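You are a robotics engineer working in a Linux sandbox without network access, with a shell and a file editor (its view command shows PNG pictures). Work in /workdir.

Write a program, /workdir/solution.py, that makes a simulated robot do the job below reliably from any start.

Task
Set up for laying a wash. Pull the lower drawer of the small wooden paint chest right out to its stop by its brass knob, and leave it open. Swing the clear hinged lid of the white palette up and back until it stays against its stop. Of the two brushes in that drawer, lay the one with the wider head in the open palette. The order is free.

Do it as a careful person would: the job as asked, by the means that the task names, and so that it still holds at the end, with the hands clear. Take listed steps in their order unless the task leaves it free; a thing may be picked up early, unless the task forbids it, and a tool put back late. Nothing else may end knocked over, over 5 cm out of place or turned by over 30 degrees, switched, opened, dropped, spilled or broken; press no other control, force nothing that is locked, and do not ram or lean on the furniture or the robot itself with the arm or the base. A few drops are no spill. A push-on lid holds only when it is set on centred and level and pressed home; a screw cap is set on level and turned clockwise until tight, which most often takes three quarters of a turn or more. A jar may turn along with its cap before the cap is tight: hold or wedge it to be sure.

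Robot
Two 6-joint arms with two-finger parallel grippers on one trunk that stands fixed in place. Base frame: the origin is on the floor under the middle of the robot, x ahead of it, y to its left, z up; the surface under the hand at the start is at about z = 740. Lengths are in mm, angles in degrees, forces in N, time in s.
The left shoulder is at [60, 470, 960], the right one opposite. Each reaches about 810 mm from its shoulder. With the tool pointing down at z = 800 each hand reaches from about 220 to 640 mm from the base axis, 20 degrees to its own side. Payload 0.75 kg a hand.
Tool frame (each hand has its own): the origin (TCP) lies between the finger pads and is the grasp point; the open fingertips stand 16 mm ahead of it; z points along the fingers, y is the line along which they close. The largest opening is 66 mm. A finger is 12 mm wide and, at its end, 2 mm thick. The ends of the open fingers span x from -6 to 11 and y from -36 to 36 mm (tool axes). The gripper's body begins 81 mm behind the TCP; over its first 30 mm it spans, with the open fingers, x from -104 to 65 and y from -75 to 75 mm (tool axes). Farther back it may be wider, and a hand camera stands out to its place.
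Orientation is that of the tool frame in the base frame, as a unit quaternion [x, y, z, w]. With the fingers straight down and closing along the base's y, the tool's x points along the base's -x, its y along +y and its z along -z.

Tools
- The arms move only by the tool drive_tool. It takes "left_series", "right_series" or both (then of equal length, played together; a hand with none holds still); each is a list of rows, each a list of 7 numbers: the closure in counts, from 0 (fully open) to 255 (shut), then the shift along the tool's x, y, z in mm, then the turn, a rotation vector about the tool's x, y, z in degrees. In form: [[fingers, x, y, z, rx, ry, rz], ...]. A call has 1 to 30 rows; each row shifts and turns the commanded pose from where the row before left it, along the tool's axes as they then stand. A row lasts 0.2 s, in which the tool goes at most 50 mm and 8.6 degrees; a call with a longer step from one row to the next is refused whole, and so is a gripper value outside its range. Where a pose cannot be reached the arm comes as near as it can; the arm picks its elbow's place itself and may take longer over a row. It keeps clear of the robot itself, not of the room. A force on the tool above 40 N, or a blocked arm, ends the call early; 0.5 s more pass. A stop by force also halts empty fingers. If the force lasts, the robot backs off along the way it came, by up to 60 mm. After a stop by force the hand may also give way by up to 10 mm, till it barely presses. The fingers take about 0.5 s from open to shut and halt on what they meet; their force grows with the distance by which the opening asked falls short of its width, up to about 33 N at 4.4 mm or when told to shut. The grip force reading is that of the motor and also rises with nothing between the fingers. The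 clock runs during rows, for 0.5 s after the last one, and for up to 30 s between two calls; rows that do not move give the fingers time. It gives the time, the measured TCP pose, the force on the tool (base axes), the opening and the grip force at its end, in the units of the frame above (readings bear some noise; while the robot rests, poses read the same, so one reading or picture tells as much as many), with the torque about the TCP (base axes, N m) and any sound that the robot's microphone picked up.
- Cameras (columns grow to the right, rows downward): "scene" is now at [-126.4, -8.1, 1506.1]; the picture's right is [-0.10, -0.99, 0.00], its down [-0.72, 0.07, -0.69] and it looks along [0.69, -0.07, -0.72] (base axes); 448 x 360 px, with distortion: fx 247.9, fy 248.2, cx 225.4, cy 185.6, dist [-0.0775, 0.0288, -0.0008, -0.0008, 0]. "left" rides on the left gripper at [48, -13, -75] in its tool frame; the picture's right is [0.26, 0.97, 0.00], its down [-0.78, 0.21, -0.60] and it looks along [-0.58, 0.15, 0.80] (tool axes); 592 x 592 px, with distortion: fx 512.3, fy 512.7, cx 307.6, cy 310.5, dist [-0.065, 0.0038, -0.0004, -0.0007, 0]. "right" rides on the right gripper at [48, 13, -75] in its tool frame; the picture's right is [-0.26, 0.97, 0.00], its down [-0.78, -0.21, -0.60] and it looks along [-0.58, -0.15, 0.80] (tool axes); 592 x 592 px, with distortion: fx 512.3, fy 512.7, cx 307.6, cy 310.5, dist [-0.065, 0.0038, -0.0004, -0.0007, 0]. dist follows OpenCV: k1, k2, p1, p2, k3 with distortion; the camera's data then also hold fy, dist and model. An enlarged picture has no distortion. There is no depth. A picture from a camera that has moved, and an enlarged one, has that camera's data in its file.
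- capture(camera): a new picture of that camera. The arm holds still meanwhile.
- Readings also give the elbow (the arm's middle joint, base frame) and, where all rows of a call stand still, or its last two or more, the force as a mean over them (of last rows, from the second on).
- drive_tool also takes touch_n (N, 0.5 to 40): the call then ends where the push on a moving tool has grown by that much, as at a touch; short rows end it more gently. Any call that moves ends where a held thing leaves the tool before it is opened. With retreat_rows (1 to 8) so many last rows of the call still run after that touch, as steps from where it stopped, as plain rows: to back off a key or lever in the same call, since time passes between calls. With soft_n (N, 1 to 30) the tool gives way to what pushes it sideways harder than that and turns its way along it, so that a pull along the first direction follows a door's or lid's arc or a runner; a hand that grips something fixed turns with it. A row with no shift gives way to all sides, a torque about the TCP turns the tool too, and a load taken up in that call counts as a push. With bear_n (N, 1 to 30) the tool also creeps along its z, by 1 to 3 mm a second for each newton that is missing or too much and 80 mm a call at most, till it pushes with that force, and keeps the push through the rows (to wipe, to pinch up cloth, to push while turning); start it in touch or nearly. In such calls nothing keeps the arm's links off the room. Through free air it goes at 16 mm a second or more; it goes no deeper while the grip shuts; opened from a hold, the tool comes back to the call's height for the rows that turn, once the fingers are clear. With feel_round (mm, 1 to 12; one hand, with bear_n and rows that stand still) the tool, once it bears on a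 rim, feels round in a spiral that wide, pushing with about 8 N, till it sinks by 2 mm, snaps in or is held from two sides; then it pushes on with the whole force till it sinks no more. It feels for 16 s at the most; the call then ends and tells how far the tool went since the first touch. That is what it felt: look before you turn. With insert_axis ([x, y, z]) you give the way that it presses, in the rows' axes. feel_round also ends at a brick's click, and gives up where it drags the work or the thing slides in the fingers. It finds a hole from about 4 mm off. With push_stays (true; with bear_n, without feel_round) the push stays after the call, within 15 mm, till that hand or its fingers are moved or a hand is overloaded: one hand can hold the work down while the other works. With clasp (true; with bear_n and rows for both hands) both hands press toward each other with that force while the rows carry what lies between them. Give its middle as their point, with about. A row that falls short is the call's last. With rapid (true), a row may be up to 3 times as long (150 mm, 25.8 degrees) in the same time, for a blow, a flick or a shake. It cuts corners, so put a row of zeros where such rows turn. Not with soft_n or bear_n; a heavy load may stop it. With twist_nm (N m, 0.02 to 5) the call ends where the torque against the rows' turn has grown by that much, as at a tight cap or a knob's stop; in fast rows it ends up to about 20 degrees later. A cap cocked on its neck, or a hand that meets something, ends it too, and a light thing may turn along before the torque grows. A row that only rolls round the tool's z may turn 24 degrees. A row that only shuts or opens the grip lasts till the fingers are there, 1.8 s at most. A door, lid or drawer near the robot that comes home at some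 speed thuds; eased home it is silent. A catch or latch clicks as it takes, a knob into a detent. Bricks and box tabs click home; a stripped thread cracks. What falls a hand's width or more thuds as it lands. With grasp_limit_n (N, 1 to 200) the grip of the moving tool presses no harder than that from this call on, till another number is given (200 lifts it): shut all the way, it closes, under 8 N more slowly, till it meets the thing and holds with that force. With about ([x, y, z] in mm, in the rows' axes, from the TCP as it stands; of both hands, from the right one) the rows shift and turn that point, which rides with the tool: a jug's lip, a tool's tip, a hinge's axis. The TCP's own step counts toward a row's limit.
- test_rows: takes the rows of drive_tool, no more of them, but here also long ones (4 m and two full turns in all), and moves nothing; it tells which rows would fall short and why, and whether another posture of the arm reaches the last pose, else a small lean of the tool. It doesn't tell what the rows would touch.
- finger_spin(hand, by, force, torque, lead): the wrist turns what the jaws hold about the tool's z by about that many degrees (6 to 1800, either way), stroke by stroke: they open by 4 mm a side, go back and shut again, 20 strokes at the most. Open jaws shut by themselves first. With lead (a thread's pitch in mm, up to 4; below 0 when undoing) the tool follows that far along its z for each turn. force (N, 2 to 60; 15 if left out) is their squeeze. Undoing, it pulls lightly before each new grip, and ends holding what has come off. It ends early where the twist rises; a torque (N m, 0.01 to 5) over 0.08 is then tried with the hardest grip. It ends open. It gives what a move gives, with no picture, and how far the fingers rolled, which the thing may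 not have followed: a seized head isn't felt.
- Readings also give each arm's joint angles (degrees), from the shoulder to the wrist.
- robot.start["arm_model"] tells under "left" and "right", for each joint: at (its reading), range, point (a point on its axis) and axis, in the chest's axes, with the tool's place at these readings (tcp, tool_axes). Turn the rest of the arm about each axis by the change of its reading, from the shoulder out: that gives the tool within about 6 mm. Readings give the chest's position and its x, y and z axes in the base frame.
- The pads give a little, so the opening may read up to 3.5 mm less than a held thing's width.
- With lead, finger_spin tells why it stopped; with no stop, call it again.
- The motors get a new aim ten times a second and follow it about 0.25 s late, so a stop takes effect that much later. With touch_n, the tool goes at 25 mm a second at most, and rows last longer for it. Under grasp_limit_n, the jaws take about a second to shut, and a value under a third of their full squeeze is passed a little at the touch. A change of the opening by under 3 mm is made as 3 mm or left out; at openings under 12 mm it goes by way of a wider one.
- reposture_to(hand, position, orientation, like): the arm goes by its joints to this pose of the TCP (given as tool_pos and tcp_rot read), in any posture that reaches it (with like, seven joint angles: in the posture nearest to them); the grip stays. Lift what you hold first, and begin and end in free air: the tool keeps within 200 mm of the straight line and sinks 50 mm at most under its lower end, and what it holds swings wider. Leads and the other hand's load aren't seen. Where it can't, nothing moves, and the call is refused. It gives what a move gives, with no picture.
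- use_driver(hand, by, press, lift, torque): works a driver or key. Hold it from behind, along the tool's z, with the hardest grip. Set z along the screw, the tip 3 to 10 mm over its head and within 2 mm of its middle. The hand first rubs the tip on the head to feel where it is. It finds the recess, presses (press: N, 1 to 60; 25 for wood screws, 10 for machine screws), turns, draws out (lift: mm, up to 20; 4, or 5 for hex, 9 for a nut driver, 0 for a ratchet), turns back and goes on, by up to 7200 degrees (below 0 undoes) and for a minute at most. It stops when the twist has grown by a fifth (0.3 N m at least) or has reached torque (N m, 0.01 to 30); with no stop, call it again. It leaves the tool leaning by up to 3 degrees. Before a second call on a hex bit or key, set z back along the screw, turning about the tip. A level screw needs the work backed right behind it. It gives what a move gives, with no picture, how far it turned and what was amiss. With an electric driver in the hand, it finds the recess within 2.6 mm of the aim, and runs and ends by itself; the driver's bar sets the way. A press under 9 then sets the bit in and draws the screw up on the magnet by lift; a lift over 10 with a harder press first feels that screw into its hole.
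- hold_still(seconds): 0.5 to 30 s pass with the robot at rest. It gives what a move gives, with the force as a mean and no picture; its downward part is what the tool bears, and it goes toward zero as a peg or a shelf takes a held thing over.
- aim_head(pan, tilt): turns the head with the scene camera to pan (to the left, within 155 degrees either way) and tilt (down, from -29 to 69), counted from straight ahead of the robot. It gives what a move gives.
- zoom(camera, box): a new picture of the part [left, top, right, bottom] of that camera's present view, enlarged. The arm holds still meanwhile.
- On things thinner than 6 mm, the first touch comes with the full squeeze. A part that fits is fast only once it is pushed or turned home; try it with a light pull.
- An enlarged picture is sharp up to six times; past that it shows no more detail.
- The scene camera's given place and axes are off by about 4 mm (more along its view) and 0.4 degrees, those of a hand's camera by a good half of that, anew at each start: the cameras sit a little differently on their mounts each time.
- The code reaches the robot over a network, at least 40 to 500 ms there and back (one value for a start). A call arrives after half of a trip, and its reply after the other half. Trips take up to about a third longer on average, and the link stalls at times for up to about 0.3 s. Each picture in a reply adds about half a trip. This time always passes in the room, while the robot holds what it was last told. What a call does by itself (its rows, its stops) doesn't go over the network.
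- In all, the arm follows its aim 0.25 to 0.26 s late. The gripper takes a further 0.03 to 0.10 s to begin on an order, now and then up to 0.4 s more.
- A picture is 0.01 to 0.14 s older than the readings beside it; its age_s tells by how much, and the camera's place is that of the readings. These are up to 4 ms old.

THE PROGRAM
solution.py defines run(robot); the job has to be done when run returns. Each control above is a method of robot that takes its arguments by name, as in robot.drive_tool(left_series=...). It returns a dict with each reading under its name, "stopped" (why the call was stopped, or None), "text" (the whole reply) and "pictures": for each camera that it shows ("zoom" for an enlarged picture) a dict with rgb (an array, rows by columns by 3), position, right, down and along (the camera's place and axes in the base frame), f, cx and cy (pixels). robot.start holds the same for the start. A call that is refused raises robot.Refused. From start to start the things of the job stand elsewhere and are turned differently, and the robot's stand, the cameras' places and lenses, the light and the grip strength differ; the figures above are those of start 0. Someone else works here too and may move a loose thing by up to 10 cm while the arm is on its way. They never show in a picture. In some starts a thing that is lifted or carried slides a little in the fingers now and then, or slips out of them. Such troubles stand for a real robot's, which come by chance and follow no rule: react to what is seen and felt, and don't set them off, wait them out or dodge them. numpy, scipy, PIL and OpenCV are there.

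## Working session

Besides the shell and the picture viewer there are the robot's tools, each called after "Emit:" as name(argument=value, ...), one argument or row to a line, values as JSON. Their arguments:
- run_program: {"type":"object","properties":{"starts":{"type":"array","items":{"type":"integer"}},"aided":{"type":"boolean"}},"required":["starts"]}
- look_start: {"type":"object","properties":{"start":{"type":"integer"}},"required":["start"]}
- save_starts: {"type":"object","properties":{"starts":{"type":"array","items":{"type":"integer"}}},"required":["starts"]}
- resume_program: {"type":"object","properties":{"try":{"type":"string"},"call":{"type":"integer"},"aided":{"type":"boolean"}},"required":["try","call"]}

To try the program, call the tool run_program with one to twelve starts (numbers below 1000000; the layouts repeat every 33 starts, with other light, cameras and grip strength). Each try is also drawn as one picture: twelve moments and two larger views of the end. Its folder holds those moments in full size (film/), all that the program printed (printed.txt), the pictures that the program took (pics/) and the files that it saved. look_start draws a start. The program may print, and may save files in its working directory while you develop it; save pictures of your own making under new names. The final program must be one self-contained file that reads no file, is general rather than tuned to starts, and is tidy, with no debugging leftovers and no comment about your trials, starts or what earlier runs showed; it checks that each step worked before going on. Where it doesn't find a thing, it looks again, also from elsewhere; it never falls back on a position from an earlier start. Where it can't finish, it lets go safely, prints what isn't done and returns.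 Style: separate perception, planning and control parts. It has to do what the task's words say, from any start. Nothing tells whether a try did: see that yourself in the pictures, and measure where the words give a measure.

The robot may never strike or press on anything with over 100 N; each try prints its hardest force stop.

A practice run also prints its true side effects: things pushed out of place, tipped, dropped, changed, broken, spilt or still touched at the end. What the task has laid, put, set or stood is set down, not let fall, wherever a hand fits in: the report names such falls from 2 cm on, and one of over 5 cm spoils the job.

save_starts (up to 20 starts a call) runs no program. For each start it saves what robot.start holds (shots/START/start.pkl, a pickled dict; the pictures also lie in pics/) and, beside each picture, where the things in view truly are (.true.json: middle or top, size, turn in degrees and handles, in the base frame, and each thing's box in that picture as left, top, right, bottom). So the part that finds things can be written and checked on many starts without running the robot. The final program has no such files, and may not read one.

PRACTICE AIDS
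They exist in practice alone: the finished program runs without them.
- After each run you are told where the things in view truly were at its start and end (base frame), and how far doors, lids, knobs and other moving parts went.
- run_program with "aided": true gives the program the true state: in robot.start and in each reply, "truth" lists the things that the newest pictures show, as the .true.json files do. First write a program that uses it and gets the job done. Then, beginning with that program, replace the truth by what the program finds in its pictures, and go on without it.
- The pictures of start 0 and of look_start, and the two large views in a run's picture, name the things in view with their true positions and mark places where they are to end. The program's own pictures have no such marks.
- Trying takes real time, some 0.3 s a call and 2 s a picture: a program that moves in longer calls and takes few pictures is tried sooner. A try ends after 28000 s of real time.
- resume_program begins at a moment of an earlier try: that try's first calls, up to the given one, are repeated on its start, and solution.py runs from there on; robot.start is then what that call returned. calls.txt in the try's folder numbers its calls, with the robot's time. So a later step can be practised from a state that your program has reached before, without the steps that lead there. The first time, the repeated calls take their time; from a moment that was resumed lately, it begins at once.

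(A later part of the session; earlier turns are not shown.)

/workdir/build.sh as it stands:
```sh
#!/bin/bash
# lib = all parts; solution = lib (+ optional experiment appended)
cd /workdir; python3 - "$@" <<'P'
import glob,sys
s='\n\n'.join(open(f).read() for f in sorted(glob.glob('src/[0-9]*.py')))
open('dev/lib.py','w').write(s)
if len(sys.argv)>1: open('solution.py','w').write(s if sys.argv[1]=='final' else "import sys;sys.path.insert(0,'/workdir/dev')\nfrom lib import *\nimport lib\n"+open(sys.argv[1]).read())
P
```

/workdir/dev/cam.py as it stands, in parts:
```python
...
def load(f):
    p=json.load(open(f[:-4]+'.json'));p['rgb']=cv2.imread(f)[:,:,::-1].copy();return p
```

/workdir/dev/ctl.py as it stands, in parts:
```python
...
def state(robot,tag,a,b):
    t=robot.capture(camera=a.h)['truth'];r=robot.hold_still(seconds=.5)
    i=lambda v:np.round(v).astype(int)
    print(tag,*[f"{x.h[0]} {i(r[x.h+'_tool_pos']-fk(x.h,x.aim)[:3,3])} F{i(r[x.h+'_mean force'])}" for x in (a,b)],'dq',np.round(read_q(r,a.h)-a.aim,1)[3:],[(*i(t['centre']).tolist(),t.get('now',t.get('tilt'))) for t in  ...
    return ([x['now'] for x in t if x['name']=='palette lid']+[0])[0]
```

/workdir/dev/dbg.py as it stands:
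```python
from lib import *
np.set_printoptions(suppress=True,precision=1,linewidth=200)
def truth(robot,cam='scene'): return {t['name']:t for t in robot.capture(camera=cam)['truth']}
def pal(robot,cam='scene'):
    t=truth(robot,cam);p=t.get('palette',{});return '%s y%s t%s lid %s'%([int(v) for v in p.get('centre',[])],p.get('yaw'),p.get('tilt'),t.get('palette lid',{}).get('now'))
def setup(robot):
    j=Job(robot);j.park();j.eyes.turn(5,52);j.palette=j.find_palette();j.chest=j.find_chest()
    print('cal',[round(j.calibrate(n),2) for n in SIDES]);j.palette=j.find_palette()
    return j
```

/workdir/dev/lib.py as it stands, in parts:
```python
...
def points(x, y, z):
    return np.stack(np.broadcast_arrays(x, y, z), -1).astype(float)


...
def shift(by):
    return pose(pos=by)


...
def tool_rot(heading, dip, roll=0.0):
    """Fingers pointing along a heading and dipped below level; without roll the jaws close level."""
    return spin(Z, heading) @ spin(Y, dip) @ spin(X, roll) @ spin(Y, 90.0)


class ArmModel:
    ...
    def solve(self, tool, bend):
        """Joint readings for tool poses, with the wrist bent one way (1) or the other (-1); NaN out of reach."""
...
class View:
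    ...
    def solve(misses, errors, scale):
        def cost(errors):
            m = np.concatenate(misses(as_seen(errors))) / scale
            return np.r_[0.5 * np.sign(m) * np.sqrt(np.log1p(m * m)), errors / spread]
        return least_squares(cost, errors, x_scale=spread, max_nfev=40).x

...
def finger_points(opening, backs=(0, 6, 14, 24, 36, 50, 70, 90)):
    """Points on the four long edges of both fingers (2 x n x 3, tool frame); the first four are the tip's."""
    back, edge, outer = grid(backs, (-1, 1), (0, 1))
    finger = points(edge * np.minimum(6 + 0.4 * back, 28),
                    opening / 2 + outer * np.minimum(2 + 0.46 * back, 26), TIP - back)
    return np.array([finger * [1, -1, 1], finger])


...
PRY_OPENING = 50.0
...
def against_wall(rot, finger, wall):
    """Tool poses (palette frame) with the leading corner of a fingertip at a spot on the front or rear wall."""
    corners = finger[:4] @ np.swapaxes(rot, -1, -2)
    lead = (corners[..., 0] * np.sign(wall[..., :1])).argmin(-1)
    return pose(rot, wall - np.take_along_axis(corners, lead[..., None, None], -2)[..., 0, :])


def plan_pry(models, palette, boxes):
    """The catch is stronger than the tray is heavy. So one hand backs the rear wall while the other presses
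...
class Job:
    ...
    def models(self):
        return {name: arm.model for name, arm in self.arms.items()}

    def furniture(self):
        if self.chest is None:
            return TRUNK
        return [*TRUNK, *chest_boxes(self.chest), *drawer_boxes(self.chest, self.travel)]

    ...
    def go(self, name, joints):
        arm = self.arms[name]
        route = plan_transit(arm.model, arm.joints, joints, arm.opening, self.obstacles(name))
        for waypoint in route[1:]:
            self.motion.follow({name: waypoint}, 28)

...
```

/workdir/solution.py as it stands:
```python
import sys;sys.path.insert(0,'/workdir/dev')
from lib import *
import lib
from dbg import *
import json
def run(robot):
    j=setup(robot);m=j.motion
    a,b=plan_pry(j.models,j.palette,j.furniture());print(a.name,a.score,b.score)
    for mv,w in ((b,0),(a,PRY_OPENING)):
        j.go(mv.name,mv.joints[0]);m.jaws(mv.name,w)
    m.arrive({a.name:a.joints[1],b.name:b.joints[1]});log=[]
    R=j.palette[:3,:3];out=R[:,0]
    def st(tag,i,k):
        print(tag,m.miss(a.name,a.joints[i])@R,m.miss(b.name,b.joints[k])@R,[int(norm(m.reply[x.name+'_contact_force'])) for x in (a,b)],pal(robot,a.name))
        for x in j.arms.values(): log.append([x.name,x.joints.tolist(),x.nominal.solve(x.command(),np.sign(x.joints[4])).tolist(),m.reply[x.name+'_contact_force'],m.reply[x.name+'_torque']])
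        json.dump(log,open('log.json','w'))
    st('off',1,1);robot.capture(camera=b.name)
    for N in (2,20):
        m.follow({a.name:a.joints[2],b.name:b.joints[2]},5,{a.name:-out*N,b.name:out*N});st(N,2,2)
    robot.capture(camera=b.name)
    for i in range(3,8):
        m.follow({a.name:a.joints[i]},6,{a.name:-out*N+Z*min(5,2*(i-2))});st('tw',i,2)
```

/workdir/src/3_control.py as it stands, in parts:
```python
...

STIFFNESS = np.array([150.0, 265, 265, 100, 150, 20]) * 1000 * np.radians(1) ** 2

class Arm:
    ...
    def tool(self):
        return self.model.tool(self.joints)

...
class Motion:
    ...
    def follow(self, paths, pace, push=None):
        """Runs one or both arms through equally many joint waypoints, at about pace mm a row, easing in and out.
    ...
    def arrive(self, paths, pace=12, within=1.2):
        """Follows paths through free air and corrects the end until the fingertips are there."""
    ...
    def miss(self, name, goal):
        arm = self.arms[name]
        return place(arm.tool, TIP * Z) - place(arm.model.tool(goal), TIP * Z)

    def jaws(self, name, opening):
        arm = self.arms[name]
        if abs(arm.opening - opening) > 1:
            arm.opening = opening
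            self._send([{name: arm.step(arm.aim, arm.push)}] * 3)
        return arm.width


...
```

View /workdir/v/a.png

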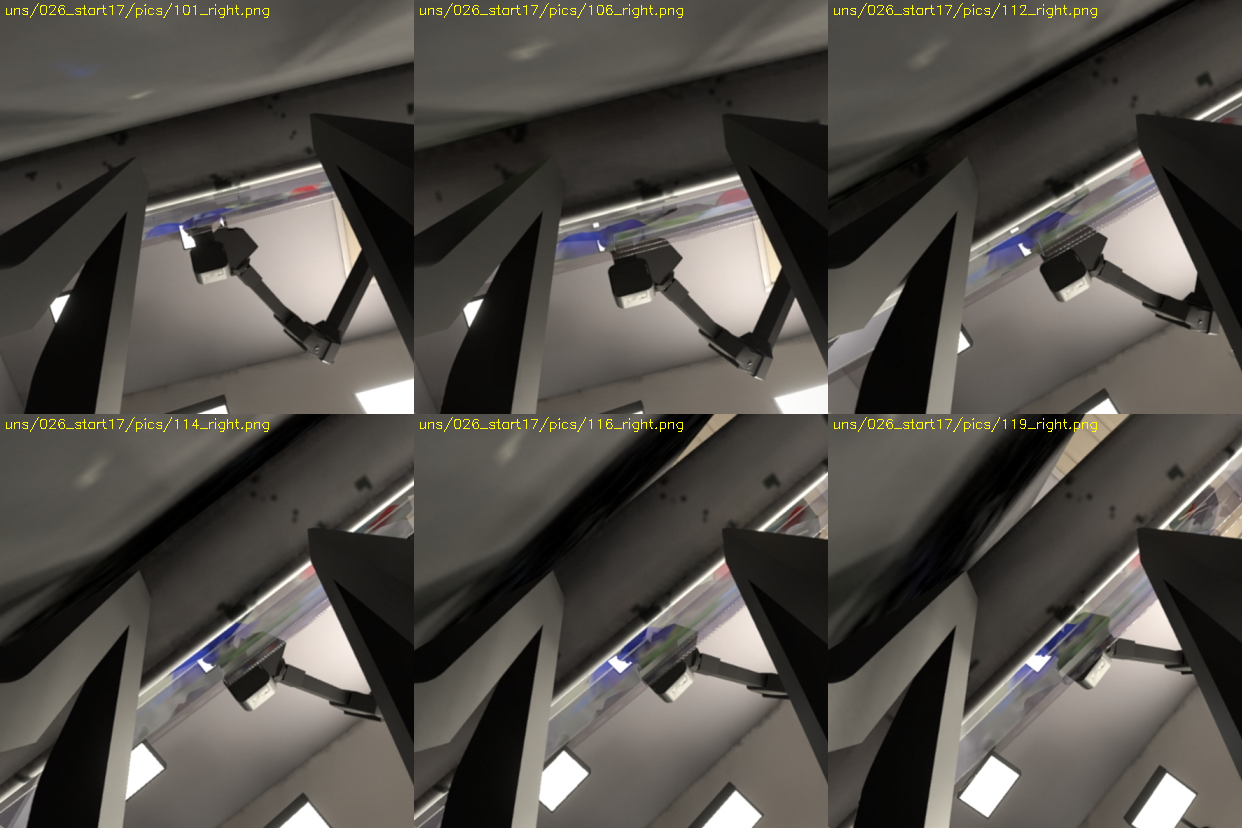

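```bash
cd /workdir
sed -i 's/np.array(\[150.0, 265, 265, 100, 150, 20\])/np.array([150.0, 265, 265, 100, 130, 17])/' src/3_control.py
cat >> dev/dbg.py <<'E'
import pickle
def save(j,name='state'): pickle.dump((j.models,j.palette,j.chest,j.lid_angle,j.travel,getattr(j,'home',None)),open(name+'.pkl','wb'))
def restore(robot,f):
    if 'scene' not in robot.start.get('pictures',{}): robot.start['pictures']=robot.capture(camera='scene')['pictures']
    if 'left_tool_pos' not in robot.start: robot.start.update({k:v for k,v in robot.hold_still(seconds=.5).items() if k!='pictures'})
    j=Job(robot);ms,j.palette,j.chest,j.lid_angle,j.travel,j.home=pickle.load(open('/workdir/'+f,'rb'))
    for n in ms: j.arms[n].model=ms[n]
    return j
E
cat > dev/e_mu.py <<'E'
from dbg import *
def run(robot):
    j=setup(robot);m=j.motion;save(j)
    a,b=plan_pry(j.models,j.palette,j.furniture())
    for mv,w in ((b,0),(a,PRY_OPENING)):
        j.go(mv.name,mv.joints[0]);m.jaws(mv.name,w)
    R=j.palette[:3,:3];out=R[:,0]
    def q(mv,i,dz): M=j.models[mv.name];return M.solve(shift(dz*Z)@M.tool(mv.joints[i]),np.sign(mv.joints[i,4]))
    m.arrive({a.name:a.joints[1],b.name:b.joints[1]});robot.hold_still(seconds=.5)
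    for N in (5,10,15,20,25):
        m.arrive({a.name:q(a,1,-9),b.name:q(b,1,-6)})
        m.follow({a.name:q(a,2,-9),b.name:q(b,2,-6)},5,{a.name:-out*2,b.name:out*2})
        m.follow({a.name:q(a,2,-9),b.name:q(b,2,-6)},5,{a.name:-out*N,b.name:out*N})
        m.follow({a.name:q(a,2,0)},3,{a.name:-out*N+Z*3})
        print(N,m.miss(a.name,q(a,2,0))@R,m.reply[a.name+'_contact_force']@R,m.reply[a.name+'_torque'],pal(robot,a.name))
        m.follow({a.name:q(a,2,-9),b.name:q(b,2,-6)},5,{a.name:0*Z,b.name:0*Z})
E
./build.sh dev/e_mu.py
```

```text
(no output)
```

Emit:
run_program(
  starts=[17],
  aided=true,
)

```text
start 17: the program crashed; ended at 264 s after 78 calls; force stops 1, the hardest at 40 N; side effects: lower drawer was not taken as far as it goes; picture: runs/027_start17/film.png
truly, at the start (base frame, mm): lower paint drawer middle [784.0, -341.0, 769.0], slid to 0.0 (shut 0.0, open 155.0); palette lid middle [380.0, 41.0, 784.0], turned to -0.0 degrees (shut 0.0, open 109.0); palette middle [380.0, 44.0, 756.0], turned -93.0 degrees
truly, at the end (base frame, mm): lower paint drawer middle [784.0, -341.0, 769.0], slid to 0.0 (shut 0.0, open 155.0); palette lid middle [380.0, 41.0, 784.0], turned to -0.0 degrees (shut 0.0, open 109.0); palette middle [380.0, 44.0, 756.0], turned -93.0 degrees; sponge middle [780.0, 270.0, 756.0]
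truly, parts that move: lower paint drawer slides from 0 (shut) to 155 (open) mm: 0 at the start, 0 to 0 on the way, 0 at the end; palette lid turns from 0 (shut) to 109 (open) degrees: -0 at the start, -0 to -0 on the way, -0 at the end; upper paint drawer slides from 0 (shut) to 155 (open) mm: 0 at the start, 0 to 0 on the way, 0 at the end
cal [np.float64(0.93), np.float64(0.95)]
Traceback (most recent call last):
  File "solution.py", line 14, in run
    m.arrive({a.name:q(a,1,-9),b.name:q(b,1,-6)})
    ~~~~~~~~^^^^^^^^^^^^^^^^^^^^^^^^^^^^^^^^^^^^^
  File "/workdir/dev/lib.py", line 727, in arrive
    self.follow(paths, pace)
    ~~~~~~~~~~~^^^^^^^^^^^^^
  File "/workdir/dev/lib.py", line 718, in follow
    self._send(steps)
    ~~~~~~~~~~^^^^^^^
  File "/workdir/dev/lib.py", line 698, in _send
    raise Trouble(reply["stopped"])
lib.Trouble: stopped in row 4 (right hand): the force on the tool passed its limit at 40 N (the readings are from after the stop); the commanded pose is now the measured one
```

```bash
cd /workdir; tail -22 runs/027_start17/calls.txt | tr '\n' ';'
cat > dev/e_mu.py <<'E'
from dbg import *
def run(robot):
    j=restore(robot,'runs/027_start17/state.pkl');m=j.motion
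    R=j.palette[:3,:3];out=R[:,0];bend={n:np.sign(x.joints[4]) for n,x in j.arms.items()};print(bend)
    qa=lambda x,z:j.models['right'].solve(j.palette@against_wall(tool_rot(195,35),finger_points(50)[0],points(107+x,-45,z)),bend['right'])
    qb=lambda x,z:j.models['left'].solve(j.palette@against_wall(tool_rot(0,35),finger_points(0)[1],points(-107-x,-45,z)),bend['left'])
    m.arrive({'right':qa(35,775),'left':qb(35,775)})
    for N in (5,10,15,20,25):
        m.arrive({'right':qa(12,755),'left':qb(12,757)})
        for n in (2,N): m.follow({'right':qa(0,755),'left':qb(0,757)},5,{'right':-out*n,'left':out*n})
        f0=m.reply['right_contact_force']@R
        m.follow({'right':qa(0,763)},3,{'right':-out*N+Z*3})
        print(N,m.miss('right',qa(0,763))@R,f0,m.reply['right_contact_force']@R,pal(robot,'right'))
        m.follow({'right':qa(0,755),'left':qb(0,757)},5,{'right':0*Z,'left':0*Z})
E
./build.sh dev/e_mu.py
```

```text
57 201.3 s capture;58 205.4 s drive_tool;59 211.2 s drive_tool;60 211.2 s capture;61 214.8 s drive_tool;62 218.4 s drive_tool;63 222.8 s drive_tool;64 224.0 s capture;65 224.8 s zoom;66 229.9 s drive_tool;67 235.7 s drive_tool;68 237.3 s drive_tool;69 241.7 s drive_tool;70 246.8 s drive_tool;71 248.2 s drive_tool;72 252.6 s drive_tool;73 254.8 s drive_tool;74 256.9 s drive_tool;75 258.0 s hold_still;76 260.3 s drive_tool;77 262.5 s drive_tool;78 263.8 s drive_tool;
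```

Emit:
resume_program(
  try="runs/027_start17",
  call=77,
  aided=true,
)

```text
start 17: the program ran to its end; ended at 368 s after 43 calls; force stops 0; side effects: palette is still touched; palette lid is still touched; lower drawer was not taken as far as it goes; picture: runs/028_start17/film.png
truly, at the start (base frame, mm): lower paint drawer middle [784.0, -341.0, 769.0], slid to 0.0 (shut 0.0, open 155.0); palette lid middle [380.0, 41.0, 784.0], turned to -0.0 degrees (shut 0.0, open 109.0); palette middle [380.0, 44.0, 756.0], turned -93.0 degrees
truly, at the end (base frame, mm): lower paint drawer middle [784.0, -341.0, 769.0], slid to 0.0 (shut 0.0, open 155.0); palette lid middle [384.0, 41.0, 784.0], turned to -0.0 degrees (shut 0.0, open 109.0); palette middle [384.0, 44.0, 756.0], turned -92.0 degrees; sponge middle [780.0, 270.0, 756.0]
truly, parts that move: lower paint drawer slides from 0 (shut) to 155 (open) mm: 0 at the start, 0 to 0 on the way, 0 at the end; palette lid turns from 0 (shut) to 109 (open) degrees: -0 at the start, -0 to -0 on the way, -0 at the end; upper paint drawer slides from 0 (shut) to 155 (open) mm: 0 at the start, 0 to 0 on the way, 0 at the end
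{'left': np.float64(-1.0), 'right': np.float64(1.0)}
5 [ 0.7  0.3 -6.6] [14.2 -7.3  6.8] [ -1.5   9.  -16.5] [380, 46, 757] y-93.0 t0 lid 0.0
10 [-2.  -1.2  0.3] [13.9 -7.5  6.3] [  0.4   9.9 -17.1] [382, 44, 757] y-92.0 t0 lid 0.0
15 [-1.5 -1.5 -3.4] [19.5 -6.1  7. ] [  6.6   7.4 -14.1] [382, 44, 756] y-92.0 t0 lid -0.0
20 [-2.   0.9 -0.1] [30.2 -9.   8.6] [ 15.3   8.1 -15.4] [383, 44, 756] y-92.0 t0 lid 0.0
25 [-2.   0.4 -1.6] [33.4 -9.9 10.1] [ 17.8  12.  -14.4] [383, 44, 756] y-92.0 t0 lid -0.0
```

```bash
cd /workdir && ls -la . src dev runs | head -120
```

```text
.:
total 64
drwxr-xr-x  9 agent agent 4096 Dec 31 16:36 .
drwxr-xr-x 22 root  root  4096 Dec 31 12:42 ..
-rwxr-xr-x  1 agent agent  424 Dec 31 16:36 build.sh
drwxr-xr-x  3 agent agent 4096 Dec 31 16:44 dev
-rw-r--r--  1 agent agent  165 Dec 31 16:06 last.py
-rw-r--r--  1 agent agent  807 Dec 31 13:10 mont.py
drwxr-xr-x  2 agent agent 4096 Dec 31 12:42 pics
drwxr-xr-x 43 agent agent 4096 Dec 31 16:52 runs
drwxr-xr-x 35 agent agent 4096 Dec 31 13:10 shots
-rw-r--r--  1 agent agent 1075 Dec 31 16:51 solution.py
drwxr-xr-x  2 agent agent 4096 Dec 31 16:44 src
drwxr-xr-x  3 agent agent 4096 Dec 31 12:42 start0
-rw-r--r--  1 agent agent  650 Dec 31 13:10 summ.py
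drwxr-xr-x  2 agent agent 4096 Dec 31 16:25 v

dev:
total 112
drwxr-xr-x 3 agent agent  4096 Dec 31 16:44 .
drwxr-xr-x 9 agent agent  4096 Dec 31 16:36 ..
drwxr-xr-x 2 agent agent  4096 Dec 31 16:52 __pycache__
-rw-r--r-- 1 agent agent   861 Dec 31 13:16 cam.py
-rw-r--r-- 1 agent agent  3147 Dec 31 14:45 ctl.py
-rw-r--r-- 1 agent agent  1166 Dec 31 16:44 dbg.py
-rw-r--r-- 1 agent agent   736 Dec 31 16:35 dims.py
-rw-r--r-- 1 agent agent  1001 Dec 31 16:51 e_mu.py
-rw-r--r-- 1 agent agent  1070 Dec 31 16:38 e_pry.py
-rw-r--r-- 1 agent agent  1625 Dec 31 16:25 errm.py
-rw-r--r-- 1 agent agent  1370 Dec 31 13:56 fitfr.py
-rw-r--r-- 1 agent agent  4076 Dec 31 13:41 kin.py
-rw-r--r-- 1 agent agent  1054 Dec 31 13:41 knob.py
-rw-r--r-- 1 agent agent  1300 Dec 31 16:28 layouts.py
-rw-r--r-- 1 agent agent 36125 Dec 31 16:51 lib.py
-rw-r--r-- 1 agent agent  2694 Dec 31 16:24 rim.py
-rw-r--r-- 1 agent agent  2586 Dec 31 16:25 rim2.py
-rw-r--r-- 1 agent agent  1465 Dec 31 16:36 t_per.py
-rw-r--r-- 1 agent agent   577 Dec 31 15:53 tape.py
-rw-r--r-- 1 agent agent  1119 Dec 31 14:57 twist1.py

runs:
total 172
drwxr-xr-x 43 agent agent 4096 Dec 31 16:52 .
drwxr-xr-x  9 agent agent 4096 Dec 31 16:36 ..
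drwxr-xr-x  4 agent agent 4096 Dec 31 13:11 003_start0
drwxr-xr-x  4 agent agent 4096 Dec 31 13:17 004_start2
drwxr-xr-x  4 agent agent 4096 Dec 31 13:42 005_start2
drwxr-xr-x  4 agent agent 4096 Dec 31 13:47 006_start2
drwxr-xr-x  4 agent agent 4096 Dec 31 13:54 007_start0
drwxr-xr-x  4 agent agent 4096 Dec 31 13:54 007_start10
drwxr-xr-x  4 agent agent 4096 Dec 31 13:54 007_start11
drwxr-xr-x  4 agent agent 4096 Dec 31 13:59 008_start2
drwxr-xr-x  4 agent agent 4096 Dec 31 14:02 009_start16
drwxr-xr-x  4 agent agent 4096 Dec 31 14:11 010_start16
drwxr-xr-x  4 agent agent 4096 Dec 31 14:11 010_start17
drwxr-xr-x  4 agent agent 4096 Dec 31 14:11 010_start3
drwxr-xr-x  4 agent agent 4096 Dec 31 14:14 011_start16
drwxr-xr-x  4 agent agent 4096 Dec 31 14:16 012_start16
drwxr-xr-x  4 agent agent 4096 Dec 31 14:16 012_start17
drwxr-xr-x  4 agent agent 4096 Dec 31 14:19 013_start16
drwxr-xr-x  4 agent agent 4096 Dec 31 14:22 014_start16
drwxr-xr-x  4 agent agent 4096 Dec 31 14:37 015_start18
drwxr-xr-x  4 agent agent 4096 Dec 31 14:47 016_start16
drwxr-xr-x  4 agent agent 4096 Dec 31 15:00 017_start16
drwxr-xr-x  4 agent agent 4096 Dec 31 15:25 018_start16
drwxr-xr-x  4 agent agent 4096 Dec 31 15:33 019_start18
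drwxr-xr-x  4 agent agent 4096 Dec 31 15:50 020_start18
drwxr-xr-x  4 agent agent 4096 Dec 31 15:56 021_start18
drwxr-xr-x  4 agent agent 4096 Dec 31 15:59 022_start18
drwxr-xr-x  4 agent agent 4096 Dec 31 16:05 023_start16
drwxr-xr-x  4 agent agent 4096 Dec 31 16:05 023_start17
drwxr-xr-x  4 agent agent 4096 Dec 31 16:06 023_start24
drwxr-xr-x  4 agent agent 4096 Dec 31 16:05 023_start26
drwxr-xr-x  4 agent agent 4096 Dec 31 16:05 023_start3
drwxr-xr-x  4 agent agent 4096 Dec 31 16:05 023_start9
drwxr-xr-x  4 agent agent 4096 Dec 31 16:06 024_start13
drwxr-xr-x  4 agent agent 4096 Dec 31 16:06 024_start31
drwxr-xr-x  4 agent agent 4096 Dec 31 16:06 024_start4
drwxr-xr-x  4 agent agent 4096 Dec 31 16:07 024_start6
drwxr-xr-x  4 agent agent 4096 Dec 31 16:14 025_start16
drwxr-xr-x  4 agent agent 4096 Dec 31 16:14 025_start18
drwxr-xr-x  4 agent agent 4096 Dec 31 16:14 025_start25
drwxr-xr-x  4 agent agent 4096 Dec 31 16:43 026_start17
drwxr-xr-x  4 agent agent 4096 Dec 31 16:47 027_start17
drwxr-xr-x  4 agent agent 4096 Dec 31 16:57 028_start17

src:
total 52
drwxr-xr-x 2 agent agent  4096 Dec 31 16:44 .
drwxr-xr-x 9 agent agent  4096 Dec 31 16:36 ..
-rw-r--r-- 1 agent agent  6466 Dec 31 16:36 0_geometry.py
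-rw-r--r-- 1 agent agent 10944 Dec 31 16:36 1_perception.py
-rw-r--r-- 1 agent agent  9671 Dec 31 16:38 2_planning.py
-rw-r--r-- 1 agent agent  6344 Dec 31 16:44 3_control.py
-rw-r--r-- 1 agent agent  2692 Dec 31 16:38 4_job.py
```

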